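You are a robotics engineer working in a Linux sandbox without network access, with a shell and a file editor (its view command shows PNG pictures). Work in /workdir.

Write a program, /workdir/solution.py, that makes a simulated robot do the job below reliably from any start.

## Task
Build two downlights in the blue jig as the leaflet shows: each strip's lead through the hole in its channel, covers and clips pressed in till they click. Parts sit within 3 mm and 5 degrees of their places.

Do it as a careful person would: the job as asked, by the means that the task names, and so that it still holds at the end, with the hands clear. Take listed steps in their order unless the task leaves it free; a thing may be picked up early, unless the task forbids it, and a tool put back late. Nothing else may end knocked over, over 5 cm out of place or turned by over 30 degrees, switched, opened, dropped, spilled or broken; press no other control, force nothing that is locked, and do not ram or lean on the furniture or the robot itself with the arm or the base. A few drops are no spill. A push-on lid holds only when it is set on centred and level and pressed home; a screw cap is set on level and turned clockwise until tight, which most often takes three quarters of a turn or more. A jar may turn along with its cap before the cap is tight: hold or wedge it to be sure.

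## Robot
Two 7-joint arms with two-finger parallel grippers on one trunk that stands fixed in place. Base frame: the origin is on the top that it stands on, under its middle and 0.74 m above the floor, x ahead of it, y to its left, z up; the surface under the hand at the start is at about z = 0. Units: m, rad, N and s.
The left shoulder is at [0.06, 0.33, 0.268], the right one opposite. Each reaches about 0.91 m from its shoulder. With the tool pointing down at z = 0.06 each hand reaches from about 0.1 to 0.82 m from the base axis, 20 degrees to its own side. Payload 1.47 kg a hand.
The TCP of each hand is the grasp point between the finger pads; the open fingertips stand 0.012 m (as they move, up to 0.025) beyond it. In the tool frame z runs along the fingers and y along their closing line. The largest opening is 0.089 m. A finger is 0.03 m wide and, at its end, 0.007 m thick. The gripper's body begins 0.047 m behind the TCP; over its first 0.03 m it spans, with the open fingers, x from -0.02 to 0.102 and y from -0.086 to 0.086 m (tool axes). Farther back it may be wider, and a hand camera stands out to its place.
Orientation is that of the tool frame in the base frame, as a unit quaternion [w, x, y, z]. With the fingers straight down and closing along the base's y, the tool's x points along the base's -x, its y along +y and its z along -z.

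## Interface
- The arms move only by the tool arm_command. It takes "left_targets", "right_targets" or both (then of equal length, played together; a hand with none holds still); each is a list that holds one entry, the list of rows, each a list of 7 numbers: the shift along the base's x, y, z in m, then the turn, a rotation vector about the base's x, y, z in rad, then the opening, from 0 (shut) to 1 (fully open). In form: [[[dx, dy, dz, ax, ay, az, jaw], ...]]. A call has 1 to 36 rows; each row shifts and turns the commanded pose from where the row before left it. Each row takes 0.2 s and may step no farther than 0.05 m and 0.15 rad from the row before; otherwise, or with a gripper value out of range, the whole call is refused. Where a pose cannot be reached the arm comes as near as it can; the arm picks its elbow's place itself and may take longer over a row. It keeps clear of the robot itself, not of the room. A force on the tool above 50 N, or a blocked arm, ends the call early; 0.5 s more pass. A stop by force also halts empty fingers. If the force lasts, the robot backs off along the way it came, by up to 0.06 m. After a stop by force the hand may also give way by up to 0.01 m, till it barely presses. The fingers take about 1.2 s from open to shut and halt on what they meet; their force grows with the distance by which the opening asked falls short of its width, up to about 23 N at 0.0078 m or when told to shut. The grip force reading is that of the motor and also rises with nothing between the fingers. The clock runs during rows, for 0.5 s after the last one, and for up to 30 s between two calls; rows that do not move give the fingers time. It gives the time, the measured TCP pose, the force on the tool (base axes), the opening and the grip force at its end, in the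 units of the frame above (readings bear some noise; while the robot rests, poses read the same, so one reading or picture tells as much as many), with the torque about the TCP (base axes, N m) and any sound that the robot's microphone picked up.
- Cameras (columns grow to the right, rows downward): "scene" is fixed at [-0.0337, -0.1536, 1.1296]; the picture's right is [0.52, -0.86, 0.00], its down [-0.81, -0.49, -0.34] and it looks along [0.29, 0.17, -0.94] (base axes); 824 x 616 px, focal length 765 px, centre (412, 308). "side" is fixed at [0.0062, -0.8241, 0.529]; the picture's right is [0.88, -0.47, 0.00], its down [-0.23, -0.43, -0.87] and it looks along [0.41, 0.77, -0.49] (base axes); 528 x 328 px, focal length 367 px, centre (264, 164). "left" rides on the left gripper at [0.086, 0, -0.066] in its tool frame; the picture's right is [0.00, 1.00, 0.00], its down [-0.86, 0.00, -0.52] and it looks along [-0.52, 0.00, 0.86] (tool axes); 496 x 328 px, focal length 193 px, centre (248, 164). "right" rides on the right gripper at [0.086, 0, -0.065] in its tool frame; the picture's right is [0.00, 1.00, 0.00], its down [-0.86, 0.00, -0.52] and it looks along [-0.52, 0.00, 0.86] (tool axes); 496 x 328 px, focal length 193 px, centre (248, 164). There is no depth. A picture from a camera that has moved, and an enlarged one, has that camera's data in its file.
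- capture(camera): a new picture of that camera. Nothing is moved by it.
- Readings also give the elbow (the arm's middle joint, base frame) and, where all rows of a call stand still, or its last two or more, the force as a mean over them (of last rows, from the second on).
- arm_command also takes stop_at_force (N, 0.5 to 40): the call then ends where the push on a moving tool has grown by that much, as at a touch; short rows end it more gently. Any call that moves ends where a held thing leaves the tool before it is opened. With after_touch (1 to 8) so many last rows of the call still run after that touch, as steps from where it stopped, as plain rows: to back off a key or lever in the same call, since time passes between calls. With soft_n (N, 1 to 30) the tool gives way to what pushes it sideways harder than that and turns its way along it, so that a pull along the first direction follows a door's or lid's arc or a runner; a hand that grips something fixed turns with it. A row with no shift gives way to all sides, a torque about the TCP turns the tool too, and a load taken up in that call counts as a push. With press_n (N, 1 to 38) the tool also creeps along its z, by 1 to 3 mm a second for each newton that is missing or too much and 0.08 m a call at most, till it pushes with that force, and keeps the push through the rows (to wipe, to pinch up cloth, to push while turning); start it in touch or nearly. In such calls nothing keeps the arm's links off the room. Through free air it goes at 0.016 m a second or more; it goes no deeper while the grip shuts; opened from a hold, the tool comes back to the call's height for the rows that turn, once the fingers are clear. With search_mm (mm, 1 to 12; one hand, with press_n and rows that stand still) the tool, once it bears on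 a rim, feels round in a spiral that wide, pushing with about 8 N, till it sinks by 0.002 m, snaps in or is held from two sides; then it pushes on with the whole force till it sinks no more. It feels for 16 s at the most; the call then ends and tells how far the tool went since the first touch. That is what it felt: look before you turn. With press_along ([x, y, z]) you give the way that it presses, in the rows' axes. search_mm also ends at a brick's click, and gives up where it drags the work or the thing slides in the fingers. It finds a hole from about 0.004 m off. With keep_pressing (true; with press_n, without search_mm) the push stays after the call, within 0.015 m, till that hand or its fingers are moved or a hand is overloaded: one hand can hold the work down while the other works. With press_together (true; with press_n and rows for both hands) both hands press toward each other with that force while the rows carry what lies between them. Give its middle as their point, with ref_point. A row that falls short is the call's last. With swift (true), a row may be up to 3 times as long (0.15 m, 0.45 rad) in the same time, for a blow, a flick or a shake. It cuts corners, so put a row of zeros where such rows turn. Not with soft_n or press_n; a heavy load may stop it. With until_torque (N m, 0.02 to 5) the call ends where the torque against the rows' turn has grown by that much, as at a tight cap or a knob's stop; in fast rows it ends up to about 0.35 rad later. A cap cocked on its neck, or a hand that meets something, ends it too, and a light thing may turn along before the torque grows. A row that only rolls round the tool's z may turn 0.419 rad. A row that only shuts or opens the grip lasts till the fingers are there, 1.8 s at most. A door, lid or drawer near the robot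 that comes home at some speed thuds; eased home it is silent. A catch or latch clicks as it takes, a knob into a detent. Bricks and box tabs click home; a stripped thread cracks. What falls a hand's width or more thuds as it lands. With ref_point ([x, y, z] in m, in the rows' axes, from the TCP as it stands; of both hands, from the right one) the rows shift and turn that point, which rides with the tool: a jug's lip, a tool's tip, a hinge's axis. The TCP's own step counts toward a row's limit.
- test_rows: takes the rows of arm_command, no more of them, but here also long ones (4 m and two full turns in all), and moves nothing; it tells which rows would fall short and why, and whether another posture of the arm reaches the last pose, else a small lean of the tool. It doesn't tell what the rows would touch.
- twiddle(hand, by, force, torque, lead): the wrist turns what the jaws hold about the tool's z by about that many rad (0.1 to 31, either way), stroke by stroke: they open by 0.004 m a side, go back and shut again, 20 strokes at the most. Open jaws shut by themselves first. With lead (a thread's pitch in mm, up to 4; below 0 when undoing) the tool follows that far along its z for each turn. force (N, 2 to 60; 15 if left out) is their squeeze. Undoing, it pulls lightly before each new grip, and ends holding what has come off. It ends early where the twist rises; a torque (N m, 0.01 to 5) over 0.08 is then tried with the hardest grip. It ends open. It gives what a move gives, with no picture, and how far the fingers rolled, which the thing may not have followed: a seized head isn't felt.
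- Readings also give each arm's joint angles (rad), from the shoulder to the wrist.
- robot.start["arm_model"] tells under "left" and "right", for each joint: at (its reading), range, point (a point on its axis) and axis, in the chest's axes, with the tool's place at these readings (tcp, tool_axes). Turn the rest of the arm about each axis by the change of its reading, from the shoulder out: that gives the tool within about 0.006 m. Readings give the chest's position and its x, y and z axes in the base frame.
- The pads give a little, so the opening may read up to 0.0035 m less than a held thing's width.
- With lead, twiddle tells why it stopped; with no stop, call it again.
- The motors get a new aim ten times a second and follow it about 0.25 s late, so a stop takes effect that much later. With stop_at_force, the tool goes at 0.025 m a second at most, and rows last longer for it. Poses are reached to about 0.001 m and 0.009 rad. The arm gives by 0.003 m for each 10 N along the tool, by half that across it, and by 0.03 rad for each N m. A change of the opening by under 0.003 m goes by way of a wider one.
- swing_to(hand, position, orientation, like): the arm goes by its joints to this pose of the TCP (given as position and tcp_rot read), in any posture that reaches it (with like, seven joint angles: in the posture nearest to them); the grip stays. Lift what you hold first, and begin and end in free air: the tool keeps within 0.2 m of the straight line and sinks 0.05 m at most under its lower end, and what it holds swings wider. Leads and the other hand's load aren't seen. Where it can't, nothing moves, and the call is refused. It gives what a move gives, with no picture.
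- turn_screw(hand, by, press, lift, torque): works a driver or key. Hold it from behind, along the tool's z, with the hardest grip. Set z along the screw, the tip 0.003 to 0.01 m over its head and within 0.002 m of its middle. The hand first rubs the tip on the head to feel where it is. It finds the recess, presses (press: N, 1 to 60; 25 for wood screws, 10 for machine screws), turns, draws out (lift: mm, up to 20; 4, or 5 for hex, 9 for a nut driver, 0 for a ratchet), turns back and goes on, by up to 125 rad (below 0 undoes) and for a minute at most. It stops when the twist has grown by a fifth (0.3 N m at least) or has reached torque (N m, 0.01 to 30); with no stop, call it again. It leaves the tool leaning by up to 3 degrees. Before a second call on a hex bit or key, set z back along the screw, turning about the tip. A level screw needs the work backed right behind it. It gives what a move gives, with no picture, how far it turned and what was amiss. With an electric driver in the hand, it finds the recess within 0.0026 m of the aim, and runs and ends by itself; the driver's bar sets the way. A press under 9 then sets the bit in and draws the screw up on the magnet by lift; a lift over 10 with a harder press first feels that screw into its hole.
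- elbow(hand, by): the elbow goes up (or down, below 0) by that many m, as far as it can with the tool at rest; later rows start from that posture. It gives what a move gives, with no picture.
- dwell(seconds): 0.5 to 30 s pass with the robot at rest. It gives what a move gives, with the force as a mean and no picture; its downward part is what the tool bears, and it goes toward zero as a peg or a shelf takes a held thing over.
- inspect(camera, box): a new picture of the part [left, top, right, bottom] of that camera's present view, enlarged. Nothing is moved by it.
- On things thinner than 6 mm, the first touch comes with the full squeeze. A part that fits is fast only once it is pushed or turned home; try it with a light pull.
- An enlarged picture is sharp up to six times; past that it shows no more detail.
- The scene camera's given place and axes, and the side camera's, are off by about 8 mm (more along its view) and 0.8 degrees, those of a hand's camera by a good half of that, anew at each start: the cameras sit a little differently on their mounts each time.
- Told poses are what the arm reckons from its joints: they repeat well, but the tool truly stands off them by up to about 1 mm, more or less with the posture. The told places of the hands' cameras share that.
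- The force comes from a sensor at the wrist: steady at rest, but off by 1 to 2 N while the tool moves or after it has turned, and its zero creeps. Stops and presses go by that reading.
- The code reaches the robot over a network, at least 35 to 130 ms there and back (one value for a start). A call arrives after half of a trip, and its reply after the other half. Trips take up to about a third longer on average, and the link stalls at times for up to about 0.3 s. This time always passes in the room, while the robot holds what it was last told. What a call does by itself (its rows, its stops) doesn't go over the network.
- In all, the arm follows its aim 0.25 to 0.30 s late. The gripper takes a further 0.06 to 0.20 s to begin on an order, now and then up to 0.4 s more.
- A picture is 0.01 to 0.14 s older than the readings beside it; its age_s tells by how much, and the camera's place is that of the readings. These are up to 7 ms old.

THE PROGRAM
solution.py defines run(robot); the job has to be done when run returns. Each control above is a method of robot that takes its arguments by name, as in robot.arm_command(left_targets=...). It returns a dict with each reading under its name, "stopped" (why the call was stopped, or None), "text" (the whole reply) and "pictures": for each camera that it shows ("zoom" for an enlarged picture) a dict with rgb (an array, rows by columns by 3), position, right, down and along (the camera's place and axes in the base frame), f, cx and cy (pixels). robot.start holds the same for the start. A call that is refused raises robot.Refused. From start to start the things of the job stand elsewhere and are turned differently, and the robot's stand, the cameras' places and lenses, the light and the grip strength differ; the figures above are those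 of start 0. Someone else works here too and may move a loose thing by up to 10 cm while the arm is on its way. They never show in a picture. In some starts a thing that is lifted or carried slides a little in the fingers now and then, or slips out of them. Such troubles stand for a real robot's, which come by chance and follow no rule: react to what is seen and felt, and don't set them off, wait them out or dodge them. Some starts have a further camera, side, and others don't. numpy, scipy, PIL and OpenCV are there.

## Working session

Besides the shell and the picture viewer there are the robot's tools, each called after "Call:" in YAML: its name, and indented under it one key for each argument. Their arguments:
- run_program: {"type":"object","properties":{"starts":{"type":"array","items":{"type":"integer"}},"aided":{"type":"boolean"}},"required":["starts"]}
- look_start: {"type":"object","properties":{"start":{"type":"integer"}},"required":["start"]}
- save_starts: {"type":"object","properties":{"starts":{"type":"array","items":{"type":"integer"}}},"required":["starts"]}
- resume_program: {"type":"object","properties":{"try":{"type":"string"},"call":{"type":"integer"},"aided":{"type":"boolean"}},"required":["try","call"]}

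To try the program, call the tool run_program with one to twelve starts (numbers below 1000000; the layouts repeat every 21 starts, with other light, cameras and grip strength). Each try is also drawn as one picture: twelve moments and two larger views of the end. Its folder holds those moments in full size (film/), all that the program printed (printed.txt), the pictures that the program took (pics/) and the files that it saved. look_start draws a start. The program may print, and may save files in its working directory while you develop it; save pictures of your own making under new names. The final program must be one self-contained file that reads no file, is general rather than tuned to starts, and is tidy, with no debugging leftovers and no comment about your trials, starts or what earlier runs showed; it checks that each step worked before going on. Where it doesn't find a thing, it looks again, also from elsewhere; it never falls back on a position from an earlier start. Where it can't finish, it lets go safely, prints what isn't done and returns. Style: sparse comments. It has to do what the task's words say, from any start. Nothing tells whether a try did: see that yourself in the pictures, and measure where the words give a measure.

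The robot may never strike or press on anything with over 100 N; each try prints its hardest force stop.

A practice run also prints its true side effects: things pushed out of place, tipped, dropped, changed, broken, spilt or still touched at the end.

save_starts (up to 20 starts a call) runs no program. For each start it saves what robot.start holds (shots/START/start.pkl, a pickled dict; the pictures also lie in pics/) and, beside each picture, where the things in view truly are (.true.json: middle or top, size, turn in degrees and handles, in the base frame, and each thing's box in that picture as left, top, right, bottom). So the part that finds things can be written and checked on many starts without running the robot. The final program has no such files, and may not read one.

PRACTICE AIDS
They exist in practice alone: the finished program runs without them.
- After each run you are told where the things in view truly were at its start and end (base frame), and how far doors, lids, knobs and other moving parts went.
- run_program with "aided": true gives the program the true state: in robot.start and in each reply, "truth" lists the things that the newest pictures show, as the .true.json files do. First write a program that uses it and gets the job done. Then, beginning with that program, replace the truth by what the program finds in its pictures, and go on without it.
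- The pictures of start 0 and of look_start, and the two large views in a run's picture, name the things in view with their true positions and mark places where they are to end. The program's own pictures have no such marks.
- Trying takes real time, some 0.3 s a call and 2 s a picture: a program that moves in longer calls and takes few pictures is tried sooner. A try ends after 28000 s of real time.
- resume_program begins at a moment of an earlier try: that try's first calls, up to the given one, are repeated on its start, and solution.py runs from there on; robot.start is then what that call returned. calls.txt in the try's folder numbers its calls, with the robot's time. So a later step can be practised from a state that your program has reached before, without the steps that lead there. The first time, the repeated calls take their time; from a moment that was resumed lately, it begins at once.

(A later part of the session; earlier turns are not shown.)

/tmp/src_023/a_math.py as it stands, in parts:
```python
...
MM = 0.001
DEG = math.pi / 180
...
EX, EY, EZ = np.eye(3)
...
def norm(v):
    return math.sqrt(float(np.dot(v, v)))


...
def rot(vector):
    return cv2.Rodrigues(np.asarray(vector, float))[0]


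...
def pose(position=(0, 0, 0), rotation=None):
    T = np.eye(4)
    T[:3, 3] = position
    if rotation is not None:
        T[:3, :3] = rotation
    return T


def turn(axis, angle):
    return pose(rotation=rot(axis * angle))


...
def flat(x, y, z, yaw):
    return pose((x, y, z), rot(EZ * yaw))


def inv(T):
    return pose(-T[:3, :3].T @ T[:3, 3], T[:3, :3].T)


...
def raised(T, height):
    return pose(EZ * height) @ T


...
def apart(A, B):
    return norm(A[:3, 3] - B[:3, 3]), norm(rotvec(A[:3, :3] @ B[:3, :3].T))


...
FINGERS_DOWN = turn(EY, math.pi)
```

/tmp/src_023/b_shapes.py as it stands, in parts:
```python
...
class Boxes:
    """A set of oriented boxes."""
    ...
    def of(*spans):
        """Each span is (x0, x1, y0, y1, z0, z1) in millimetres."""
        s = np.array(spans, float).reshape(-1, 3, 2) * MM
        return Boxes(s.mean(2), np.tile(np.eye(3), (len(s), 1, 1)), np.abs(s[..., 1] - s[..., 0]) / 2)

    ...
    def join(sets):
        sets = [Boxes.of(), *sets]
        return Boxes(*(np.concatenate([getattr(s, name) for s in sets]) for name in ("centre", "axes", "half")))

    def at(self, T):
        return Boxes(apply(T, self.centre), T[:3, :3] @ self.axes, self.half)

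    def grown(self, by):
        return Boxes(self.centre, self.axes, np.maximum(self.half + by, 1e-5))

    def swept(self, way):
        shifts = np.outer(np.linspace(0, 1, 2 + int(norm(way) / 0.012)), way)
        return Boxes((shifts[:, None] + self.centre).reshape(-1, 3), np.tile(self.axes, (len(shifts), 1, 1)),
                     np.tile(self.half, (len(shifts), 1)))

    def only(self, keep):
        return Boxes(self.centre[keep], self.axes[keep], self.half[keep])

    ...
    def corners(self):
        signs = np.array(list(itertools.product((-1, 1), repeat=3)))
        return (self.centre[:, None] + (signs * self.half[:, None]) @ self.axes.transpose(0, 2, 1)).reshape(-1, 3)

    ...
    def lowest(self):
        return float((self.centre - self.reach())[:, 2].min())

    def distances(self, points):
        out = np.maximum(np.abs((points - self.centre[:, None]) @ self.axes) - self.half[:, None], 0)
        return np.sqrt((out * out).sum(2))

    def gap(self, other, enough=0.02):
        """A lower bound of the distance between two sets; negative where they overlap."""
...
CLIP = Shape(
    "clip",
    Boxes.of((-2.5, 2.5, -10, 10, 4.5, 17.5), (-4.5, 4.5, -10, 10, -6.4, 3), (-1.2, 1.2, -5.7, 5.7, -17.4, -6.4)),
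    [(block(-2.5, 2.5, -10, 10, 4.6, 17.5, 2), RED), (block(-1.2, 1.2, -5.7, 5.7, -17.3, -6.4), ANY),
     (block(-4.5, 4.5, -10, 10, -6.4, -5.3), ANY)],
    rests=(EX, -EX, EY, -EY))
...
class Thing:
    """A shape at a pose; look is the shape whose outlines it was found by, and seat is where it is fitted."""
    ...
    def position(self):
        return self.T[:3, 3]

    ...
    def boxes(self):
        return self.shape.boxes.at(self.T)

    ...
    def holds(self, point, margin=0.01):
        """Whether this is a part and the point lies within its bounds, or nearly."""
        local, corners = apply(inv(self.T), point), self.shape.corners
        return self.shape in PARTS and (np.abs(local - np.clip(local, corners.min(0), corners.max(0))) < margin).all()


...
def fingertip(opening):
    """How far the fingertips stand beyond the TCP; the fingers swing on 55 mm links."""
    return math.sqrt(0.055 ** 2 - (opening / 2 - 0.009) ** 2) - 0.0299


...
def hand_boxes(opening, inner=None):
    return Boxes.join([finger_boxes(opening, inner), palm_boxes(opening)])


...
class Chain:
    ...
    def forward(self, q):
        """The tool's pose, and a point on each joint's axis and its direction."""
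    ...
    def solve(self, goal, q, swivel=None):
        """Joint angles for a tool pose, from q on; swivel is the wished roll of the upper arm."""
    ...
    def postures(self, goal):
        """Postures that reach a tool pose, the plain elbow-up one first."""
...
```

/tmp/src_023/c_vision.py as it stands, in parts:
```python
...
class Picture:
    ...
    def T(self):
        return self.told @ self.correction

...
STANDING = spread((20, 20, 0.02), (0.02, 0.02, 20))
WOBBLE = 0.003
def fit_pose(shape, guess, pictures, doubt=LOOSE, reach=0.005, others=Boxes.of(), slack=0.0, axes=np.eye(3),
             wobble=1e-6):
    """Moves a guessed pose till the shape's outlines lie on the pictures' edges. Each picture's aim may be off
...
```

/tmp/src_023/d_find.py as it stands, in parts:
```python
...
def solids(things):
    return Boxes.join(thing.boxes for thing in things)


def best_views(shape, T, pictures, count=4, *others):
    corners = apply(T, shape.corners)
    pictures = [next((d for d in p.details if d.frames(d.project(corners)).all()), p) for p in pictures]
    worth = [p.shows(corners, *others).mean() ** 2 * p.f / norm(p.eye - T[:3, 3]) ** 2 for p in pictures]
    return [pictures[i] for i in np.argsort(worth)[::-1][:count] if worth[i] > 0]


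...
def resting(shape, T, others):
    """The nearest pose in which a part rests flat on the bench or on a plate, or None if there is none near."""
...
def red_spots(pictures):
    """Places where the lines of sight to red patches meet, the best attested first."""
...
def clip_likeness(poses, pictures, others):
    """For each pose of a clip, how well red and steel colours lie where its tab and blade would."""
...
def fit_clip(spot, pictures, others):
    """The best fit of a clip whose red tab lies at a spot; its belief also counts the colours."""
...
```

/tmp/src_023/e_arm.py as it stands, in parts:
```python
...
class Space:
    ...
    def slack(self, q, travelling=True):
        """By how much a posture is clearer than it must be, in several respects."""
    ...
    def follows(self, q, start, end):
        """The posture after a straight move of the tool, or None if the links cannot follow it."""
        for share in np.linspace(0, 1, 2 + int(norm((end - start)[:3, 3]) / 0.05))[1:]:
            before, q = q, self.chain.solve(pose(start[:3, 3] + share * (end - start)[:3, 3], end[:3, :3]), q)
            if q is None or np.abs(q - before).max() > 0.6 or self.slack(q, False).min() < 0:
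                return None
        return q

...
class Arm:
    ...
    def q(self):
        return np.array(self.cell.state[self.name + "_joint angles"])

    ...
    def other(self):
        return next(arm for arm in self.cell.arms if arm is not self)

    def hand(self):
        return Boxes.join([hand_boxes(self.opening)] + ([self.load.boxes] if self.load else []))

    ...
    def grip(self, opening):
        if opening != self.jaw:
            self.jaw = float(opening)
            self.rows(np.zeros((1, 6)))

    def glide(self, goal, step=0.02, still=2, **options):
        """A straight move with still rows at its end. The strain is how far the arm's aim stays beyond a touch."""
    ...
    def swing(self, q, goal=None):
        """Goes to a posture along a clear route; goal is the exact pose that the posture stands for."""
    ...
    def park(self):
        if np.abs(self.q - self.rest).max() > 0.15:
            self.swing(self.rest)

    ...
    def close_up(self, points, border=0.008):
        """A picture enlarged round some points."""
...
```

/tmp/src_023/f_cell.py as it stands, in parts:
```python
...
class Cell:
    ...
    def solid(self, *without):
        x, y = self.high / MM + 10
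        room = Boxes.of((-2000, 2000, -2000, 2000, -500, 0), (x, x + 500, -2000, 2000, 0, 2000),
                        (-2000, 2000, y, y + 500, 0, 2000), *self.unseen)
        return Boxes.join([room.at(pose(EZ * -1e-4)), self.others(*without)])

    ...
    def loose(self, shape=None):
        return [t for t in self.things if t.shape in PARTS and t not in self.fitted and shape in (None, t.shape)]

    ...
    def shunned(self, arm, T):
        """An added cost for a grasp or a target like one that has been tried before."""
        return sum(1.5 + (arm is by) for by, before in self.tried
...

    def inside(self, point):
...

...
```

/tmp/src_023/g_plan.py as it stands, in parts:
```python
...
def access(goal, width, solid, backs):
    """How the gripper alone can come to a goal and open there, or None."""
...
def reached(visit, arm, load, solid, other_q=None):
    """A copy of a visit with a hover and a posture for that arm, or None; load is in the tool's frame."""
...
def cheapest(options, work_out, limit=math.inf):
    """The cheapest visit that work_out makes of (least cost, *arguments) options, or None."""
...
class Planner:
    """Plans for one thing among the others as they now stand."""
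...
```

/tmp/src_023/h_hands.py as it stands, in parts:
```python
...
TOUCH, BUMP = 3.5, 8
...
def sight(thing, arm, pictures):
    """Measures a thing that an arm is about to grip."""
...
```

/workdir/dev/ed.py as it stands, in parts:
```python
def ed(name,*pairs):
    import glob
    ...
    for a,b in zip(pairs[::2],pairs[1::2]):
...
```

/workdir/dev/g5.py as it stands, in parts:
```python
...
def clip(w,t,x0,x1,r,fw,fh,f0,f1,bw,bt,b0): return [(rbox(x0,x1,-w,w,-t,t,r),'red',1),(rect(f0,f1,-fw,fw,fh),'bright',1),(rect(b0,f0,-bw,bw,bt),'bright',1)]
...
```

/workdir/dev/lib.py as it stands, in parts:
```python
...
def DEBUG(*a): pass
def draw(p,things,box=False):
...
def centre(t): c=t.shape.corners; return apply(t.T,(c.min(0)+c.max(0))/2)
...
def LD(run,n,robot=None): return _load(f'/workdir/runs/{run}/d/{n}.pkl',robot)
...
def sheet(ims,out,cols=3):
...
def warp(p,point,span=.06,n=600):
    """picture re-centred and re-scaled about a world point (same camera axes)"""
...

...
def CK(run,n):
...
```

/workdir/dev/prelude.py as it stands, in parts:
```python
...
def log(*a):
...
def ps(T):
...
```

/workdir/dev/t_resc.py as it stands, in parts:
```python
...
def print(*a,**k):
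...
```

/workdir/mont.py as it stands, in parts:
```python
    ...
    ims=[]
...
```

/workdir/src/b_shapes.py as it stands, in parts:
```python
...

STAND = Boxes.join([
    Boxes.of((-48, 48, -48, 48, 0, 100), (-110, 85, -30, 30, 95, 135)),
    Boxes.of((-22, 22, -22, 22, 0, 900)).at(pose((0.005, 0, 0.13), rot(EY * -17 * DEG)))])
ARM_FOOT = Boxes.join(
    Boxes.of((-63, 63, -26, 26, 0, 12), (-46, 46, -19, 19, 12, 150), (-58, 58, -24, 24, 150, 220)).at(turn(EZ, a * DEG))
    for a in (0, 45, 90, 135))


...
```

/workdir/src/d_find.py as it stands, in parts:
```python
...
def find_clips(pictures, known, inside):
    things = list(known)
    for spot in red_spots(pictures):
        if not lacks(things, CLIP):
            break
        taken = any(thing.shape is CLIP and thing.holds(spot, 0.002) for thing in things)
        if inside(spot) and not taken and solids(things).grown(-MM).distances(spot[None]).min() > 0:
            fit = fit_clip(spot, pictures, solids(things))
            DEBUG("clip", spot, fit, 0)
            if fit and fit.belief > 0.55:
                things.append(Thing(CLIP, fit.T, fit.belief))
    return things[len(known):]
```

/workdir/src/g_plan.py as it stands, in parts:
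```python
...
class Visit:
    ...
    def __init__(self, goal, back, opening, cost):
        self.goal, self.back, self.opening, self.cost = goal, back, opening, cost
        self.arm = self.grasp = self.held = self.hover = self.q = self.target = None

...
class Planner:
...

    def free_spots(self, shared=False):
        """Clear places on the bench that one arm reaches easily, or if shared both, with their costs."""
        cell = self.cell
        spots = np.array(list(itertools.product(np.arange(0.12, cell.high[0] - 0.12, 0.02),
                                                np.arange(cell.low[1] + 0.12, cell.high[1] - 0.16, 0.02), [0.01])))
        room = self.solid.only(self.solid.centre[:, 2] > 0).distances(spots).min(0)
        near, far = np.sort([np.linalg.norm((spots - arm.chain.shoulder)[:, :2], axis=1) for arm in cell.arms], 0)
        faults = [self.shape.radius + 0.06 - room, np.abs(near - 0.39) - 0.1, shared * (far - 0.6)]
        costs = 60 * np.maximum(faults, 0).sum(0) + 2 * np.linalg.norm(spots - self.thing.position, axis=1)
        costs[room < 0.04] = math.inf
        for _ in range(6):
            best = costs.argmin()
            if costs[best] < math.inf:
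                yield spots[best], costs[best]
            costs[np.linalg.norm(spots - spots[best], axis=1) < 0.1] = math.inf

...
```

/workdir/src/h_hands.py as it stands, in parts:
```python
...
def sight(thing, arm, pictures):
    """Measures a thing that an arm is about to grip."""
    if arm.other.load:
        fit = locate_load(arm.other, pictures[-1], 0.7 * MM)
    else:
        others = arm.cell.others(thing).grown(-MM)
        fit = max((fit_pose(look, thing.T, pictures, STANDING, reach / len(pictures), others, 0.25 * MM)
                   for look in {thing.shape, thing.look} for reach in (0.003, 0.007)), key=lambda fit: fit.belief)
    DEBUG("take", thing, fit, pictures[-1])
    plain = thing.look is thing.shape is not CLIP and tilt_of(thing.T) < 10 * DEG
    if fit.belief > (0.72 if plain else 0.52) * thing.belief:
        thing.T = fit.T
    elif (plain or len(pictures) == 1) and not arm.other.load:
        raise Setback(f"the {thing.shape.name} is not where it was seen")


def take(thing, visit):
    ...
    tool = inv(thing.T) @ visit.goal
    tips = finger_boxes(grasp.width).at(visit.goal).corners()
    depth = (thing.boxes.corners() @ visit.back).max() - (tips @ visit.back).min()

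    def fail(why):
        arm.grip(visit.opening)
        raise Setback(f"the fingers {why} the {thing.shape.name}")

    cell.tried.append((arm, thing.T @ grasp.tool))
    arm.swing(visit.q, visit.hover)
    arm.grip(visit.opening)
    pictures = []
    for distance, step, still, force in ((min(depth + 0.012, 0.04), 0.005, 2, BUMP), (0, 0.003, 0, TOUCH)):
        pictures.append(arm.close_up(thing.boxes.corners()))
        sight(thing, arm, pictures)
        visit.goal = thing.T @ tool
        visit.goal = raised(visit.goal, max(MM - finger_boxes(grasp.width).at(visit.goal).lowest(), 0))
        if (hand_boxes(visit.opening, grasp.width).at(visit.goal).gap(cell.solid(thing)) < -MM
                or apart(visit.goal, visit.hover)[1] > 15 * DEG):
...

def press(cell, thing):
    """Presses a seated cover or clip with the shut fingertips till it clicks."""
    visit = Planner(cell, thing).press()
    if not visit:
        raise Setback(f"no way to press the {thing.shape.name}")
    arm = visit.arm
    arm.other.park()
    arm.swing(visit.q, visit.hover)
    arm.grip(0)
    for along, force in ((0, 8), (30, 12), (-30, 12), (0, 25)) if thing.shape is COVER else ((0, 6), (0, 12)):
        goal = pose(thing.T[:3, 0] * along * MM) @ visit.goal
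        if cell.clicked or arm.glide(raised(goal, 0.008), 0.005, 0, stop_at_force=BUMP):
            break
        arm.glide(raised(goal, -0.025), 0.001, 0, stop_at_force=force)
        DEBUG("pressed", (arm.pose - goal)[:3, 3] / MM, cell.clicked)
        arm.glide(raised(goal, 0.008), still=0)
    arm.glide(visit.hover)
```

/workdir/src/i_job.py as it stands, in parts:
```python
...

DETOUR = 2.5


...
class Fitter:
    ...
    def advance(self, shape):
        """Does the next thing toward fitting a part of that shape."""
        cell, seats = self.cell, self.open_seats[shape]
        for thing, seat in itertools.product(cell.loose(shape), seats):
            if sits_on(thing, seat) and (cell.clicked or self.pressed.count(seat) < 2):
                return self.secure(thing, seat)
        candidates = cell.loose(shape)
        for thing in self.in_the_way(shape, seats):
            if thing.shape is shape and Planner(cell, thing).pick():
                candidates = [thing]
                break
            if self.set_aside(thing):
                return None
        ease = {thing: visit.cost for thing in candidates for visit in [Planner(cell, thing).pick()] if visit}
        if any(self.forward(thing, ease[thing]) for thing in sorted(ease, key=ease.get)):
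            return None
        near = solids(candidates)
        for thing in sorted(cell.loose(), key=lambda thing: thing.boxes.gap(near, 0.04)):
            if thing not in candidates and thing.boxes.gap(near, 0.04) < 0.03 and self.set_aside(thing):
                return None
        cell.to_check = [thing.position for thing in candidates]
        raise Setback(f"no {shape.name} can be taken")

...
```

```bash
cd /workdir && grep -n "update #" runs/024_start135/log.txt | head -4; sed -n '/elif tag == "update"/,+4p' dev/prelude.py | cut -c1-250; cat > /tmp/a.py <<'E'
exec(open('/workdir/dev/lib.py').read())
import re
ns=[int(m) for m in re.findall(r'update #(\d+)',open('/workdir/runs/024_start135/log.txt').read())][:3]
for n in ns[1:2]:
    d=LD('024_start135',n); P=d['pictures']; others=solids([t for t in d['things'] if t.shape is not CLIP])
    for spot in red_spots(P):
        if norm(spot[:2]-[.142,.39])<.04:
            print(n,len(P),spot)
            views=best_views(CLIP,pose(spot),P,5); print(len(views))
            _s=settle
            def settle(*a):
                f=_s(*a); r=resting(CLIP,f.T,others); l=r is not None and fit_pose(CLIP,r,a[2],STANDING,.003,others,.5*MM,wobble=WOBBLE)
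                print('  ',ps(a[1]),'->',ps(f.T),round(f.support,2),round(clip_likeness(f.T[None],views,others)[0],2),'low',round(CLIP.boxes.at(f.T).lowest()/MM,1),'gap',CLIP.boxes.at(f.T).gap(others)/MM, l and (ps(l.T),round(l.support,2))); return f
            fit=fit_clip(spot,P,others); print(ps(fit.T),fit.belief)
            sheet([draw(warp(v,spot,.07,350),[Thing(CLIP,fit.T)]) for v in views],'/workdir/v/s.png')
E
python3 /tmp/a.py 2>&1 | tail -20 | cut -c1-250
```

```text
35:[124 106s] update #1 10 pictures
203:[294 336s] update #43 3 pictures
604:[713 993s] update #164 3 pictures
645:[809 1060s] update #165 10 pictures
    elif tag == "update":
        _N[1] += 1
        log(f"update #{_N[1]}", len(a[1]), "pictures")
        _dump(dict(things=a[0].things, low=a[0].low, high=a[0].high, pictures=a[1], stale=a[2]), f"d/{_N[1]}.pkl")
    elif tag == "strays":
43 3 [0.1442 0.3976 0.011 ]
2
   [146.1 386.7  11. ] yaw -170.0 tilt 90.0 -> [142.7 392.6   4.5] yaw 141.9 tilt 90.0 0.74 0.81 low -0.0 gap 20.0 ('[142.7 392.6   4.5] yaw 140.9 tilt 90.0', 0.76)
   [144.2 386.6  11. ] yaw 180.0 tilt 90.0 -> [143.7 386.9   9.4] yaw 177.6 tilt 93.6 0.53 0.7 low -1.6 gap 16.701646855176737 False
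   [146.1 386.7  11. ] yaw 100.0 tilt 90.0 -> [142.7 392.5   4.5] yaw -45.8 tilt 90.0 0.74 0.8 low -0.0 gap 20.0 ('[142.7 392.6   4.5] yaw -42.1 tilt 90.0', 0.76)
   [144.7 387.    8.2] yaw -176.8 tilt 75.0 -> [150.3 381.9  10. ] yaw 172.3 tilt 90.0 0.44 0.47 low 0.0 gap 20.0 ('[150.2 380.5  10. ] yaw 172.5 tilt 90.0', 0.45)
[142.7 392.6   4.5] yaw 141.9 tilt 90.0 0.7829115301469312
```

```bash
cd /workdir && cat > /tmp/a.py <<'E'
exec(open('/workdir/dev/lib.py').read())
for n in (257,318,678):
    f=CK('024_start135',n); print(n,[(ps(t.T),round(t.belief,2)) for t in f.cell.loose(CLIP) if t.position[1]>.3])
E
python3 /tmp/a.py 2>&1 | tail -20 | cut -c1-250; sed -n '/^_SH =/,/^_CELL/p' dev/prelude.py | cut -c1-200
```

```text
257 [('[141.8 392.6   4.5] yaw -71.2 tilt 90.0', 0.81)]
318 [('[141.8 392.6   4.5] yaw -71.2 tilt 90.0', 0.81), ('[144.7 392.8   9.1] yaw 86.2 tilt 110.3', 0.6)]
678 [('[141.8 392.6   4.5] yaw -71.2 tilt 90.0', 0.81), ('[144.7 392.8   9.1] yaw 86.2 tilt 110.3', 0.6)]
_SH = {s.name: s for s in (JIG, RACK, HOLDER, LEAFLET, *PARTS)}
def log(*a):
    print(f"[{_N[0]} {_N[2]:.0f}s]", *a, file=_LOG, flush=True)
def qs(q):
    return "q=" + ",".join(f"{v:.2f}" for v in q)
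def ps(T):
    return f"{T[:3,3]/MM} yaw {yaw_of(T)/DEG:.1f} tilt {tilt_of(T)/DEG:.1f}"
def ds(A, B):
    return f"d={(A-B)[:3,3]/MM} r={rotvec(A[:3,:3]@B[:3,:3].T)/DEG}"
class _P(pickle.Pickler):
    def persistent_id(s, o):
        if isinstance(o, Logged): return "robot"
        if isinstance(o, Shape) and (o in _SH.values() or o in ANYHOW.values()): return o.name if _SH[o.name] is o else "any " + o.name
        if isinstance(o, type) and globals().get(o.__name__) is o: return "class " + o.__name__
def _dump(o, f):
    with open(f, "wb") as h: _P(h).dump(o)
def _load(f, robot=None):
    u = pickle.Unpickler(open(f, "rb"))
    u.persistent_load = lambda k: robot if k == "robot" else globals()[k[6:]] if k.startswith("class ") else ANYHOW[_SH[k[4:]]] if k.startswith("any ") else _SH[k]
    return u.load()
_CELL = [None]
```

View /workdir/v/s.png

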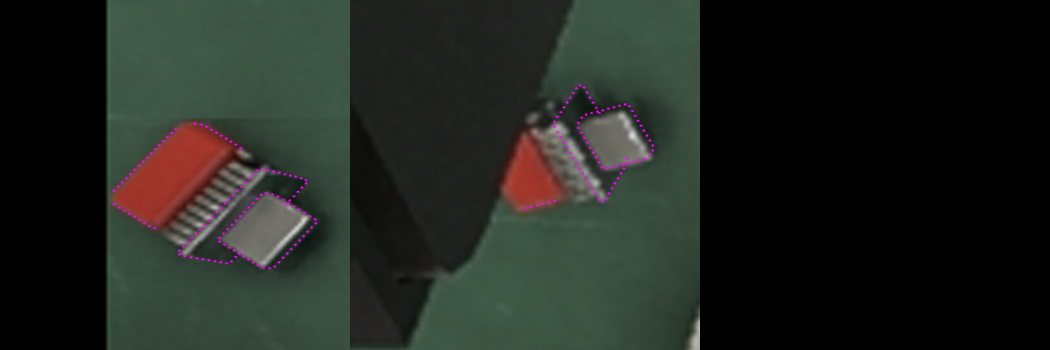

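```bash
cd /workdir && cat > dev/t_clipsight.py <<'E'
exec(open('/workdir/dev/lib.py').read())
import re
for run in sys.argv[1:]:
  for f in sorted(glob.glob(f'/workdir/runs/{run}*/log.txt')):
    r=f.split('/')[-2]; L=open(f).read().split('PLAN')
    for part in L[1:]:
        ns=[int(n) for n in re.findall(r'take #(\d+) clip',part)][:2]
        sb=re.findall(r'SETBACK (.*)',part)[:1]
        P=[]
        for n in ns:
            d=LD(r,n); P.append(d['picture']); others=solids(d['things']).grown(-MM)
            a=max((fit_pose(CLIP,d['guess'],P,STANDING,reach/len(P),others,.25*MM) for reach in (.003,.007)),key=lambda f:f.belief)
            b=settle(CLIP,a.T,P,others,.003,.25*MM)
            rest=resting(CLIP,a.T,others); c=rest is not None and fit_pose(CLIP,rest,P,STANDING,.005,others,.25*MM)
            if a.support<.75 or max(b.support,c.support if c else 0)>a.support+.08:
                g=lambda b: f"{b.support:.2f} d={((b.T-a.T)[:3,3]/MM).round(1)} {apart(a.T,b.T)[1]/DEG:.0f}"
                print(r[2:],n,len(P),(a.T[:3,3]/MM).round(0),f"{a.belief:.2f}/{a.support:.2f} settle",g(b),'rest',c and g(c),sb and sb[0][4:30],flush=True)
E
(timeout 560 python3 dev/t_clipsight.py 024 020_start8 > /tmp/c1.txt 2>&1 & timeout 560 python3 dev/t_clipsight.py 022 020_start9 > /tmp/c2.txt 2>&1; wait); cat /tmp/c1.txt /tmp/c2.txt | sed -E 's/ +/ /g; s/_start/_/' | cut -c1-150 | head -90; cat /tmp/c?.txt | wc -l
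```

```text
4_126 169 2 [ 340. -228. 4.] 0.83/0.86 settle 1.00 d=[-0.2 0.3 0. ] 0 rest 0.86 d=[-0. 0. 0.] 0 []
4_126 180 1 [276. -86. 5.] 0.81/0.75 settle 0.81 d=[-0.3 -0.8 0. ] 0 rest 0.75 d=[0. 0. 0.] 0 []
4_126 213 2 [111. -14. 5.] 0.43/0.43 settle 0.43 d=[-0.3 0.3 0. ] 0 rest 0.43 d=[-0. 0. -0.] 0 fingers did not shut on th
4_126 223 2 [ 47. -43. 6.] 0.68/0.69 settle 0.99 d=[ 0.3 -0.5 -1.3] 28 rest False []
4_131 155 2 [ 462. -155. 4.] 0.78/0.82 settle 0.93 d=[ 0. -0.4 0. ] 0 rest 0.82 d=[-0. -0. 0.] 0 []
4_131 163 2 [122. 102. 5.] 0.62/0.66 settle 0.86 d=[-0.1 -1.4 -0. ] 0 rest 0.72 d=[-0.1 -1.1 -0. ] 0 []
4_135 11 2 [203. 111. 14.] 0.81/0.86 settle 0.96 d=[-0.3 -0. -0.5] 0 rest False []
4_135 163 2 [142. 393. 9.] 0.84/0.72 settle 0.87 d=[-0.8 -1.2 -5.1] 10 rest 0.41 d=[0.4 1.2 3.4] 21 fingers did not shut on th
4_136 23 2 [ 357. -121. 8.] 0.78/0.77 settle 0.99 d=[ 0.5 -0.7 1.3] 2 rest False []
4_136 171 2 [89. 94. 5.] 0.84/0.82 settle 0.91 d=[ 0.5 0.5 -0. ] 0 rest 0.82 d=[-0. 0. -0.] 0 []
4_142 139 2 [ 480. -422. 5.] 0.91/0.87 settle 0.99 d=[-0.1 0.3 0. ] 0 rest 0.87 d=[-0. 0. 0.] 0 []
4_142 155 2 [455. 216. 4.] 0.90/0.85 settle 0.94 d=[-0.1 0.4 0. ] 0 rest 0.85 d=[-0. 0. -0.] 0 []
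4_144 17 2 [237. 207. 10.] 0.80/0.77 settle 0.93 d=[ 0.2 -0.1 -0.6] 5 rest False []
4_145 10 1 [ 334. -260. 14.] 0.77/0.82 settle 0.92 d=[ 1.9 -0.1 2.7] 5 rest False []
4_145 11 2 [ 334. -260. 14.] 0.71/0.75 settle 0.89 d=[ 1.1 -0.1 0.7] 4 rest False []
4_145 155 2 [191. -79. 4.] 0.90/0.90 settle 1.00 d=[0.4 0.2 0. ] 0 rest 0.90 d=[-0. 0. 0.] 0 []
0_84 31 2 [381. 54. 13.] 0.91/0.74 settle 0.67 d=[ 0.7 -0.1 -2. ] 2 rest False []
0_84 174 2 [160. -48. 4.] 0.70/0.74 settle 0.87 d=[-0.7 -0.7 0. ] 0 rest 0.74 d=[0. 0. 0.] 0 []
0_85 15 1 [198. 106. 5.] 0.73/0.71 settle 0.74 d=[ 0.1 -0.4 -0. ] 0 rest 0.85 d=[-0.1 0.6 -0. ] 0 []
0_87 19 1 [376. 312. 5.] 0.78/0.76 settle 0.96 d=[1.2 1.3 2.4] 21 rest 0.80 d=[-0. -0. -0.] 0 clip has turned in the fin
0_87 20 2 [376. 312. 5.] 0.72/0.64 settle 0.93 d=[1.3 1.6 3.2] 20 rest 0.60 d=[0.7 0.6 0. ] 0 clip has turned in the fin
0_89 11 2 [238. 243. 9.] 0.77/0.78 settle 0.86 d=[ 0.1 -0.2 0.2] 2 rest False clip is not seen where it 
0_89 199 2 [340. -55. 4.] 0.78/0.81 settle 0.98 d=[-0.4 0.1 0. ] 0 rest 0.81 d=[ 0. -0. 0.] 0 []
2_105 197 2 [ 260. -110. 4.] 0.72/0.76 settle 0.98 d=[ 0.3 -0.1 0. ] 0 rest 0.76 d=[-0. 0. -0.] 0 []
2_114 225 2 [ 340. -288. 4.] 0.79/0.82 settle 1.00 d=[-0.4 0.4 0. ] 0 rest 0.82 d=[ 0. -0. 0.] 0 []
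2_115 145 2 [ 342. -245. 4.] 0.84/0.82 settle 0.92 d=[-0.3 0.2 -0. ] 0 rest 0.82 d=[ 0. -0. 0.] 0 []
2_115 184 1 [90. 94. 5.] 0.76/0.80 settle 0.89 d=[0.6 0.5 0. ] 0 rest 0.83 d=[-1. -1. -0.] 0 []
2_117 227 1 [ 360. -256. 10.] 0.97/0.90 settle 0.98 d=[-0.8 0.6 -5.8] 8 rest 0.98 d=[-0.4 0.3 -5.8] 8 fingers did not shut on th
2_117 228 2 [ 360. -256. 10.] 0.70/0.63 settle 0.99 d=[-0.7 0.5 -5.8] 8 rest 0.98 d=[-0.5 0.3 -5.8] 8 fingers did not shut on th
2_118 122 1 [199. 108. 4.] 0.79/0.74 settle 0.69 d=[ 0.5 -0.3 0. ] 0 rest 0.74 d=[-0. -0. 0.] 0 []
2_119 25 1 [421. 240. 17.] 0.92/0.75 settle 0.97 d=[-4.1 0.1 -4.2] 17 rest False clip slipped out of its gr
2_119 26 2 [421. 240. 17.] 0.94/0.81 settle 0.99 d=[-3.6 0.1 -2.9] 16 rest False clip slipped out of its gr
2_119 28 1 [420. 236. 10.] 0.85/0.80 settle 0.90 d=[0.4 0.4 1.3] 1 rest False clip slipped out of its gr
2_119 31 1 [429. 224. 17.] 0.53/0.58 settle 0.76 d=[ 0.2 -0.8 -8.7] 1 rest False fingers did not shut on th
2_119 32 2 [429. 224. 17.] 0.50/0.54 settle 0.68 d=[ 0.1 -0.1 -3.3] 3 rest False fingers did not shut on th
2_119 35 2 [426. 224. 6.] 0.96/0.88 settle 0.99 d=[ 0.5 -0.3 2.1] 4 rest 0.87 d=[-0.1 0. -1.1] 21 []
2_119 209 2 [201. 60. 5.] 0.86/0.84 settle 0.93 d=[-0.3 0.1 -0. ] 0 rest 0.84 d=[-0. 0. 0.] 0 []
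2_121 18 2 [432. -12. 5.] 0.83/0.74 settle 0.80 d=[ 0.8 0.2 -0. ] 0 rest 0.75 d=[0. 0. 0.] 0 []
2_122 191 2 [141. -57. 4.] 0.76/0.75 settle 0.98 d=[-0.1 0. 0. ] 0 rest 0.75 d=[-0. 0. -0.] 0 []
2_122 205 2 [92. 3. 4.] 0.81/0.76 settle 0.94 d=[-0.3 -0.3 -0. ] 0 rest 0.66 d=[-0.1 0.4 -0. ] 0 []
2_124 175 2 [192. -79. 5.] 0.85/0.82 settle 0.92 d=[-0.7 -0.3 -0. ] 0 rest 0.81 d=[0. 0. 0.] 0 []
0_91 145 1 [ 437. -178. 4.] 0.89/0.70 settle 0.77 d=[ 0.1 -0. 0. ] 0 rest 0.71 d=[-0. -0. 0.] 0 []
0_91 146 2 [ 437. -178. 4.] 0.78/0.71 settle 0.87 d=[ 1.5 -0.4 0. ] 0 rest 0.71 d=[-0. -0. 0.] 0 []
0_92 180 2 [647. 217. 4.] 0.84/0.85 settle 1.00 d=[ 0.5 -0.3 0. ] 0 rest 0.86 d=[ 0. -0. 0.] 0 []
0_94 10 2 [365. 134. 12.] 0.70/0.77 settle 0.89 d=[1.9 0.4 3. ] 1 rest 0.54 d=[-4.1 -0.5 -7.7] 1 []
0_94 16 2 [ 357. -121. 8.] 0.82/0.88 settle 0.99 d=[ 0.5 -1. 1.2] 1 rest False []
0_96 170 2 [ 465. -162. 4.] 0.73/0.77 settle 0.89 d=[-0.1 -0.2 0. ] 0 rest 0.72 d=[-0. 0.1 -0. ] 0 []
47
```

```bash
cd /workdir && sed -n '/^class Boxes/,/^class Shape/p' src/b_shapes.py | grep -n "def swept" -A32; cat dev/ed.py; grep -n "FINGERS_DOWN =" src/*; ls runs/024_start126/d | grep ck | sort -V | tail -12 | tr '\n' ' '; cat build.py | cut -c1-200
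```

```text
24:    def swept(self, way):
25-        shifts = np.outer(np.linspace(0, 1, 2 + int(norm(way) / 0.012)), way)
26-        return Boxes((shifts[:, None] + self.centre).reshape(-1, 3), np.tile(self.axes, (len(shifts), 1, 1)),
27-                     np.tile(self.half, (len(shifts), 1)))
28-
29-    def only(self, keep):
30-        return Boxes(self.centre[keep], self.axes[keep], self.half[keep])
31-
32-    def near(self, point, radius):
33-        return self.only(self.distances(np.array([point]))[:, 0] < radius)
34-
35-    def before(self, eye, point, radius):
36-        """Those that may hide a part of a ball from the eye."""
37-        share = np.linspace(0, 1, 25)
38-        return self.only((self.distances(eye + np.outer(share, point - eye)) < radius * share + 0.01).any(1))
39-
40-    def corners(self):
41-        signs = np.array(list(itertools.product((-1, 1), repeat=3)))
42-        return (self.centre[:, None] + (signs * self.half[:, None]) @ self.axes.transpose(0, 2, 1)).reshape(-1, 3)
43-
44-    def reach(self):
45-        return (np.abs(self.axes) @ self.half[..., None])[..., 0]
46-
47-    def lowest(self):
48-        return float((self.centre - self.reach())[:, 2].min())
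49-
50-    def distances(self, points):
51-        out = np.maximum(np.abs((points - self.centre[:, None]) @ self.axes) - self.half[:, None], 0)
52-        return np.sqrt((out * out).sum(2))
53-
54-    def gap(self, other, enough=0.02):
55-        """A lower bound of the distance between two sets; negative where they overlap."""
56-        offset = other.centre - self.centre[:, None]
def ed(name,*pairs):
    import glob
    f,=glob.glob(f'/workdir/src/{name}*.py'); s=open(f).read()
    for a,b in zip(pairs[::2],pairs[1::2]):
        assert s.count(a)==1,(s.count(a),a)
        s=s.replace(a,b)
    open(f,'w').write(s)
src/a_math.py:104:FINGERS_DOWN = turn(EY, math.pi)
ck812.pkl ck862.pkl ck928.pkl ck970.pkl ck979.pkl ck1021.pkl ck1052.pkl ck1082.pkl ck1110.pkl ck1135.pkl ck1190.pkl ck1233.pkl """build.py final | dev [checkpoint.pkl [experiment.py]]"""
import glob,sys,os
s=''.join(open(f).read() for f in sorted(glob.glob('/workdir/src/*.py')))
if sys.argv[1]=='final':
    s=''.join(l for l in s.splitlines(True) if not l.strip().startswith('DEBUG('))
    assert 'DEBUG' not in s
else:
    s+=open('/workdir/dev/prelude.py').read()+f"RESUME = {os.path.abspath(sys.argv[2]) if len(sys.argv)>2 and sys.argv[2] else None!r}\n"
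    if len(sys.argv)>3: s+=open(sys.argv[3]).read()
compile(s,'solution.py','exec'); open('/workdir/solution.py','w').write(s); print(len(s.splitlines()),'lines')
```

```bash
cd /workdir && cat > /tmp/e.py <<'E'
exec(open('/workdir/dev/ed.py').read())
ed('d_','''        taken = any(thing.shape is CLIP and thing.holds(spot, 0.002) for thing in things)
        if inside(spot) and not taken and solids(things).grown(-MM).distances(spot[None]).min() > 0:
''','''        clips = [thing for thing in things if thing.shape is CLIP]
        taken = any(clip.holds(spot, 0.005) for clip in clips)
        if inside(spot) and not taken and solids(things).grown(-MM).distances(spot[None]).min() > 0:
''','''            if fit and fit.belief > 0.55:
''','''            if fit and fit.belief > 0.55 and all(apart(fit.T, clip.T)[0] > 0.008 for clip in clips):
''')
ed('h_','''                   for look in {thing.shape, thing.look} for reach in (0.003, 0.007)), key=lambda fit: fit.belief)
''','''                   for look in {thing.shape, thing.look} for reach in (0.003, 0.007)), key=lambda fit: fit.belief)
        if thing.shape is CLIP:
            anew = settle(CLIP, fit.T, pictures, others, 0.003, 0.25 * MM)
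            if anew.support > fit.support + 0.1 and abs(anew.T - fit.T)[2, 3] > MM:
                fit = anew
''','''    cell.tried.append((arm, thing.T @ grasp.tool))
''','''    cell.tried.append((arm, thing.T @ grasp.tool))
    arm.grip(min(arm.jaw, visit.opening))
''','''def press(cell, thing):
''','''def drag(cell, thing):
    """Slides a clip out of a tight place under the shut fingertips; tells whether there was a way."""
    lies_flat = thing.shape is CLIP and thing.boxes.corners()[:, 2].max() < 0.011
    plan = lies_flat and Planner(cell, thing).drag()
    if plan:
        arm, way, tool = plan.arm, pose(plan.way), inv(thing.T) @ plan.goal
        DEBUG("drag", thing.position, plan.arm.name, plan.cost, plan.way, plan.goal[:3, 2])
        cell.tried.append((arm, plan.goal))
        cell.to_check = [thing.position + plan.way / 2]
        arm.other.park()
        arm.grip(0)
        arm.swing(plan.q, plan.hover)
        sight(thing, arm, [arm.close_up(thing.boxes.corners())])
        if (not arm.glide(raised(thing.T @ tool, 0.006), 0.005, 0, stop_at_force=BUMP)
                and arm.glide(raised(thing.T @ tool, -0.006), 0.001, 0, stop_at_force=TOUCH)):
            arm.hover = way @ plan.hover
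            arm.glide(way @ arm.pose, 0.004, 0, press_n=TOUCH, press_along=[0, 0, -1], stop_at_force=BUMP)
        arm.glide(arm.hover, 0.005, 0, stop_at_force=2 * BUMP)
    return bool(plan)


def press(cell, thing):
''')
ed('g_','''self.q = self.target = None''','''self.q = self.target = self.way = None''','''    def free_spots(self, shared=False):
''','''    def drag(self):
        """A visit of shut fingertips to the top of the part, with the way along which they slide it into the clear."""
        body, beside = self.thing.boxes, self.solid.only(self.solid.centre[:, 2] > 0)
        top = np.array([*self.thing.position[:2], body.corners()[:, 2].max()])
        least_gap = body.gap(beside, 0.004) - MM

        def room(way):
            return beside.distances((top + way)[None]).min() - 0.2 * norm(way)

        def work_out(arm, goal):
            visit = access(goal, 0.0, self.solid, [EZ, -goal[:3, 2]])
            visit = visit and reached(visit, arm, Boxes.of(), self.solid)
            for way in ways if visit else []:
                space = arm.space(hand_boxes(0.0), None, self.solid)
                if (space.hand.at(raised(goal, 0.003)).swept(way).gap(self.solid) > 0.002
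                        and space.follows(visit.q, visit.hover, pose(way) @ goal) is not None):
                    visit.way, visit.cost = way, visit.cost + 40 * (room(ways[0]) - room(way))
                    return visit
            return None

        ways = [rot(EZ * yaw * DEG) @ EX * far for yaw in range(0, 360, 30) for far in (0.06, 0.1)]
        ways = sorted((way for way in ways if room(way) > room(0 * EX) + 0.01
                       and body.swept(way).gap(beside, 0.004) > least_gap), key=room, reverse=True)
        options = []
        for arm, yaw, tilt in itertools.product(self.cell.arms, range(0, 360, 20), (0, 25, -25, 45, -45, 60, -60)):
            corner = pose((np.sign(tilt) * 0.016, 0, -fingertip(0)))
            goal = flat(*top, yaw * DEG) @ FINGERS_DOWN @ turn(EY, tilt * DEG) @ corner
            options.append((0.02 * abs(tilt) + self.cell.shunned(arm, goal), arm, goal))
        return ways and cheapest(options, work_out, 8)

    def free_spots(self, shared=False):
''')
ed('i_','''DETOUR = 2.5
''','''DETOUR, AWKWARD = 2.5, 5
''','''        if any(self.forward(thing, ease[thing]) for thing in sorted(ease, key=ease.get)):
            return None
''','''        for thing in sorted(candidates, key=lambda thing: ease.get(thing, math.inf)):
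            if ease.get(thing, math.inf) > AWKWARD and drag(cell, thing):
                return None
            if thing in ease and self.forward(thing, ease[thing]):
                return None
''')
E
python3 /tmp/e.py; cat > /tmp/a.py <<'E'
exec(open('/workdir/dev/lib.py').read())
for run,n in (('024_start135',854),('024_start135',1045),('024_start126',970),('024_start126',1052),('024_start126',1135)):
    f=CK(run,n); c=f.cell
    for t in c.loose(CLIP):
        t0=time.time(); v=Planner(c,t).drag()
        print(run,n,ps(t.T),v and (v.arm.name,round(v.cost,1),v.way/MM,v.goal[:3,2].round(2),v.q.round(2),(v.arm.space(hand_boxes(0.)).slack(v.arm.chain.solve(v.goal,v.q),False)/MM).round()),round(time.time()-t0))
E
python3 /tmp/a.py 2>&1 | tail -20 | sed -E 's/array//g; s/ +/ /g' | cut -c1-280
```

```text
024_start135 854 [128.8 386. 4.5] yaw 55.6 tilt 90.0 ('left', 4.2, ([86.6025, 50. , 0. ]), ([-0.66, -0.56, -0.5 ]), ([ 0.55, -0.38, -1.27, 2.64, -0.18, 1.69, -2.84]), ([ 38., 50., 65., 35., 156., 403., 557.])) 0
024_start135 1045 [126.4 371.4 4.5] yaw 113.5 tilt 90.0 ('left', 6.8, ([86.6025, 50. , 0. ]), ([-0.66, -0.56, -0.5 ]), ([ 0.97, -0.33, -1.7 , 2.7 , -0.19, 1.47, -2.85]), ([ 54., 66., 57., 21., 146., 420., 543.])) 0
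024_start126 970 [110. -14.5 4.5] yaw -89.1 tilt 90.0 ('left', 0.6, ([ 50. , -86.6025, 0. ]), ([-0.4 , 0.14, -0.91]), ([ 1.16, 0.03, -0.01, 2.29, 0.34, 1.16, 0.61]), ([ 40., 52., 146., 232., 154., 102., 128.])) 0
024_start126 1052 [ 46.8 -43. 4.5] yaw 40.0 tilt 90.0 None 0
024_start126 1135 [ 46.4 -43.2 4.5] yaw -140.8 tilt 90.0 None 0
```

```bash
cd /workdir && cat > /tmp/a.py <<'E'
exec(open('/workdir/dev/lib.py').read())
for run,n in (('024_start135',854),('024_start135',1045)):
    f=CK(run,n); c=f.cell; t,=c.loose(CLIP); P=Planner(c,t); top=np.array([*t.position[:2],.009]); R=[]
    print(c.arms[0].rest, c.high)
    for arm, yaw, tilt in itertools.product(c.arms, range(0, 360, 20), (0, 25, -25, 45, -45, 60, -60,70,-70)):
        goal = flat(*top, yaw * DEG) @ FINGERS_DOWN @ turn(EY, tilt * DEG) @ pose((np.sign(tilt) * 0.016, 0, -fingertip(0)))
        v=access(goal,0.,P.solid,[EZ,-goal[:3,2]]); w=v and reached(v,arm,Boxes.of(),P.solid)
        if w: q=arm.chain.solve(goal,w.q); print(n,arm.name,yaw,tilt,round(v.cost,1),round(w.cost,1),w.q.round(1),(arm.space(hand_boxes(0.)).slack(q,False)/MM).round())
        elif v and arm.name=='right':
            q=next(arm.chain.postures(goal),None)
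            if q is not None: print('   x',yaw,tilt,q.round(1),(arm.space(hand_boxes(0.)).slack(q,False)/MM).round())
E
python3 /tmp/a.py 2>&1 | tail -70 | sed -E 's/array//g; s/ +/ /g' | cut -c1-180
```

```text
[-0.7854 -0.6 0. 2.2 0. 1.54 0. ] [0.684 0.728]
854 left 0 60 0.0 5.9 [ 1.4 -0.5 -1.7 2.7 -0.5 1.6 -2.9] [ 35. 47. 58. 5. 148. 425. 546.]
854 left 20 60 0.0 5.0 [ 1.2 -0.4 -1.7 2.7 -0.3 1.5 -2.9] [ 43. 55. 62. 21. 154. 425. 553.]
854 left 40 60 0.0 3.0 [ 0.6 -0.4 -1.3 2.6 -0.2 1.7 -2.8] [ 38. 50. 65. 35. 156. 403. 557.]
854 left 40 70 0.0 2.7 [ 0.6 0.4 -1.3 2.5 0.2 1.8 2.9] [ 25. 37. 64. 40. 176. 324. 577.]
854 left 60 60 0.0 3.8 [ 0.8 -0.3 -1.8 2.7 -0.1 1.5 -2.9] [ 54. 66. 62. 20. 150. 395. 562.]
854 left 60 70 0.0 3.0 [ 0.7 -0.5 -1.7 2.6 -0.1 1.7 -2.7] [ 19. 31. 83. 26. 177. 405. 587.]
854 left 80 60 0.0 4.4 [ 0.4 -0.2 -1.7 2.7 -0. 1.4 -2.9] [ 51. 63. 58. 3. 141. 381. 569.]
854 left 80 70 0.0 3.2 [ 0.5 -0.3 -1.7 2.6 0. 1.7 -2.9] [ 25. 37. 76. 9. 168. 385. 596.]
854 left 220 -25 0.0 6.0 [ 0.2 -1.4 -1.1 3.1 -0.8 1.8 0.8] [111. 44. 69. 19. 33. 338. 544.]
854 right 340 60 0.0 5.7 [ 1.2 1.2 0. 0.9 1.1 1.4 -2. ] [ 7. 19. 127. 594. 299. 59. 41.]
[-0.7854 -0.6 0. 2.2 0. 1.54 0. ] [0.684 0.728]
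1045 left 20 70 0.0 5.2 [ 0.6 0.4 -1. 2.6 0.2 1.6 2.8] [ 0. 12. 68. 23. 167. 322. 551.]
1045 left 40 60 0.0 5.6 [ 1. -0.3 -1.7 2.7 -0.2 1.5 -2.9] [ 54. 66. 57. 21. 146. 420. 543.]
1045 left 40 70 0.0 4.7 [ 0.4 0.5 -1. 2.6 0.3 1.6 2.8] [ 25. 37. 64. 26. 166. 322. 562.]
1045 left 60 70 0.0 5.7 [ 0.8 -0.9 -1.9 2.6 -0.4 1.7 -2.4] [ 1. 13. 73. 11. 174. 381. 573.]
 x 340 70 [ 1.1 1.3 0. 0.9 1.2 1.4 -2.2] [-26. -14. 119. 578. 298. 81. 45.]
```

```bash
cd /workdir && cat > /tmp/e.py <<'E'
exec(open('/workdir/dev/ed.py').read())
ed('b_','''STAND = Boxes.join([
    Boxes.of((-48, 48, -48, 48, 0, 100), (-110, 85, -30, 30, 95, 135)),
    Boxes.of((-22, 22, -22, 22, 0, 900)).at(pose((0.005, 0, 0.13), rot(EY * -17 * DEG)))])
ARM_FOOT = Boxes.join(
    Boxes.of((-63, 63, -26, 26, 0, 12), (-46, 46, -19, 19, 12, 150), (-58, 58, -24, 24, 150, 220)).at(turn(EZ, a * DEG))
    for a in (0, 45, 90, 135))
''','''def column(*drums):
    """Upright drums, each given by its radius, bottom and top in mm."""
    slabs = Boxes.of(*[(-r, r, -0.414 * r, 0.414 * r, bottom, top) for r, bottom, top in drums])
    return Boxes.join(slabs.at(turn(EZ, a * DEG)) for a in (0, 45, 90, 135))


STAND = Boxes.join([
    column((48, 0, 100)), Boxes.of((-110, 85, -30, 30, 95, 135)),
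    Boxes.of((-22, 22, -22, 22, 0, 900)).at(pose((0.005, 0, 0.13), rot(EY * -17 * DEG)))])
ARM_FOOT = column((63, 0, 12), (46, 12, 150), (58, 150, 220))
''')
E
python3 /tmp/e.py; sed -n '/^def DEBUG/,$p' dev/prelude.py | tail -62 | cut -c1-170; python3 build.py dev runs/024_start135/d/ck854.pkl
```

```text
        _N[1] += 1
        log(f"update #{_N[1]}", len(a[1]), "pictures")
        _dump(dict(things=a[0].things, low=a[0].low, high=a[0].high, pictures=a[1], stale=a[2]), f"d/{_N[1]}.pkl")
    elif tag == "strays":
        for score, t in a[0][:1]: log(f"stray {t.shape.name} score {score:.2f} bel {t.belief:.2f}", ps(t.T))
    elif tag in _SH:
        pass
    else:
        log(tag, *a)
        if tag == "SETBACK":
            _N[3] += 1
            if _N[3] >= MAX_SETBACKS: raise RuntimeError("enough setbacks")
class Logged:
    def __init__(s, r): s.r, s.start, s.Refused = r, r.start, r.Refused
    def __getattr__(s, name):
        def f(**k):
            try: r = getattr(s.r, name)(**k)
            except s.Refused as e:
                log("  REFUSED", name, str(e)[:100], "to", qs(k.get("like", []))); _N[0] += REFUSED_COUNTS; raise
            _N[0] += 1
            _N[2] = r.get("time_s", _N[2])
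            h = k.get("hand") or ("left" if "left_targets" in k else "right" if "right_targets" in k else None)
            heard = [l for l in r["text"].split("\n") if name != "inspect" and not l.startswith(("left", "right", "time_s", "chest", "stopped", "head", "stops so"))]
            if h:
                o = {a: b for a, b in k.items() if a not in ("hand", "left_targets", "right_targets", "like", "orientation", "position")}
                R = np.zeros((1, 7))
                if name == "arm_command":
                    R = np.array(k[h + "_targets"][0]); o["rows"] = f"{len(R)} {R.sum(0)[:3]/MM} jaw {R[-1,6]*88.9:.1f}"
                log("  .", name[:5], h[0], o or "", np.array(r[h + "_position"]) / MM, "F", np.array(r[h + "_wrist_force"]), f"w {r[h+'_gripper_width']/MM:.1f}", ("STOP "
            if heard: log("HEARD", heard, r.get("heard"))
            return r
        return f
REFUSED_COUNTS = 0
_run = run
def run(robot):
    global _LOG, Cell, Fitter
    _LOG = open("log.txt", "w"); os.makedirs("d", exist_ok=True)
    robot = Logged(robot); t0 = time.time()
    try:
        if RESUME:
            now = robot.start
            fitter, robot.start = _load(RESUME, robot)
            _N[0] = int(RESUME.split("ck")[-1][:-4])
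            fresh = Fitter(Cell(robot))
            for old, new in [(fitter, fresh), (fitter.cell, fresh.cell), *zip(fitter.cell.arms, fresh.cell.arms)]:
                for k, v in vars(new).items(): vars(old).setdefault(k, v)
            _CELL[0] = fitter.cell
            Cell.explore = lambda s: None
            if EXPERIMENT: return EXPERIMENT(fitter)
            _C, _F = Cell, Fitter
            def Cell(r):
                global Cell
                Cell = _C; return fitter.cell
            def Fitter(c):
                global Fitter
                Fitter = _F; return fitter
        _run(robot)
    except Exception:
        log(traceback.format_exc()); print(traceback.format_exc()[-90:])
    finally:
        log("END real", round(time.time() - t0), "cpu", round(time.process_time()))
EXPERIMENT = None
2573 lines
```

Call:
resume_program:
  try: "024_start135"
  call: 854

```text
start 135: the program ran to its end; ended at 2741 s after 1055 calls; force stops 0; side effects: none; picture: runs/025_start135/film.png
truly, at the start (base frame, m): downlight housing middle [0.266, 0.347, 0.024], turned -4.0 degrees; wired led strip middle [0.502, 0.541, 0.02], turned 109.0 degrees; channel reflector middle [0.096, 0.12, 0.011], turned -149.0 degrees; wired led strip middle [0.443, 0.552, 0.02], turned 87.0 degrees; channel reflector middle [0.185, -0.059, 0.011], turned -1.0 degrees; downlight housing middle [0.23, 0.523, 0.024], turned 172.0 degrees; wired led strip middle [0.442, 0.331, 0.013], turned 82.0 degrees; channel reflector middle [0.159, -0.188, 0.011], turned -96.0 degrees; wired led strip middle [0.283, 0.138, 0.03], turned 115.0 degrees; channel reflector middle [0.263, -0.18, 0.011], turned 171.0 degrees; channel cover middle [0.404, -0.066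, 0.007], turned 7.0 degrees; spring clip middle [0.142, 0.392, 0.005], turned -85.0 degrees; channel cover middle [0.378, -0.393, 0.007], turned -13.0 degrees; spring clip middle [0.201, 0.111, 0.015], turned -172.0 degrees; channel cover middle [0.21, -0.373, 0.007], turned -25.0 degrees; spring clip middle [0.342, -0.013, 0.014], turned 90.0 degrees
truly, at the end (base frame, m): downlight housing middle [0.28, 0.055, 0.054], turned 0.0 degrees; wired led strip middle [0.281, 0.081, 0.036], turned 0.0 degrees; channel reflector middle [0.28, 0.081, 0.067], turned 180.0 degrees; wired led strip middle [0.281, 0.029, 0.036], turned 180.0 degrees; channel reflector middle [0.28, 0.029, 0.067], turned 0.0 degrees; downlight housing middle [0.28, 0.185, 0.054], turned 179.0 degrees; wired led strip middle [0.281, 0.21, 0.036], turned 179.0 degrees; channel reflector middle [0.28, 0.211, 0.067], turned 179.0 degrees; wired led strip middle [0.28, 0.158, 0.036], turned 179.0 degrees; channel reflector middle [0.28, 0.159, 0.067], turned 179.0 degrees; channel cover middle [0.28, 0.029, 0.079], turned 0.0 degrees; spring clip middle [0.129, 0.385, 0.005], turned -80.0 degrees; channel cover middle [0.28, 0.159, 0.079], turned -1.0 degrees; spring clip middle [0.362, 0.184, 0.057], turned 179.0 degrees; channel cover middle [0.28, 0.211, 0.079], turned -1.0 degrees; spring clip middle [0.198, 0.054, 0.057], turned 178.0 degrees
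Trying again: the fingers did not get to the clip.
Trying again: the left arm found no way.
Trying again: the left arm found no way.
Trying again: the left arm found no way.
Trying again: the left arm found no way.
Trying again: the left arm found no way.
Trying again: the left arm found no way.
Trying again: the left arm found no way.
Trying again: the left arm found no way.
Trying again: the left arm found no way.
Trying again: the fingers did not get to the clip.
Trying again: the fingers did not get to the clip.
Trying again: the left arm found no way.
Trying again: the left arm found no way.
Trying again: the fingers did not get to the clip.
Trying again: the left arm found no way.
Trying again: the left arm found no way.
Trying again: the fingers did not get to the clip.
Trying again: the left arm found no way.
Trying again: the fingers did not get to the clip.
Trying again: the left arm found no way.
Trying again: the fingers did not get to the clip.
Trying again: the left arm found no way.
Trying again: the left arm found no way.
Trying again: the fingers did not get to the clip.
Trying again: the left arm found no way.
Not fitted: 1 x clip.
                      ^^^^^^^^^^^^^^^^^^^^^^^^^^^^^^^^^^^^^
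RuntimeError: enough setbacks
```

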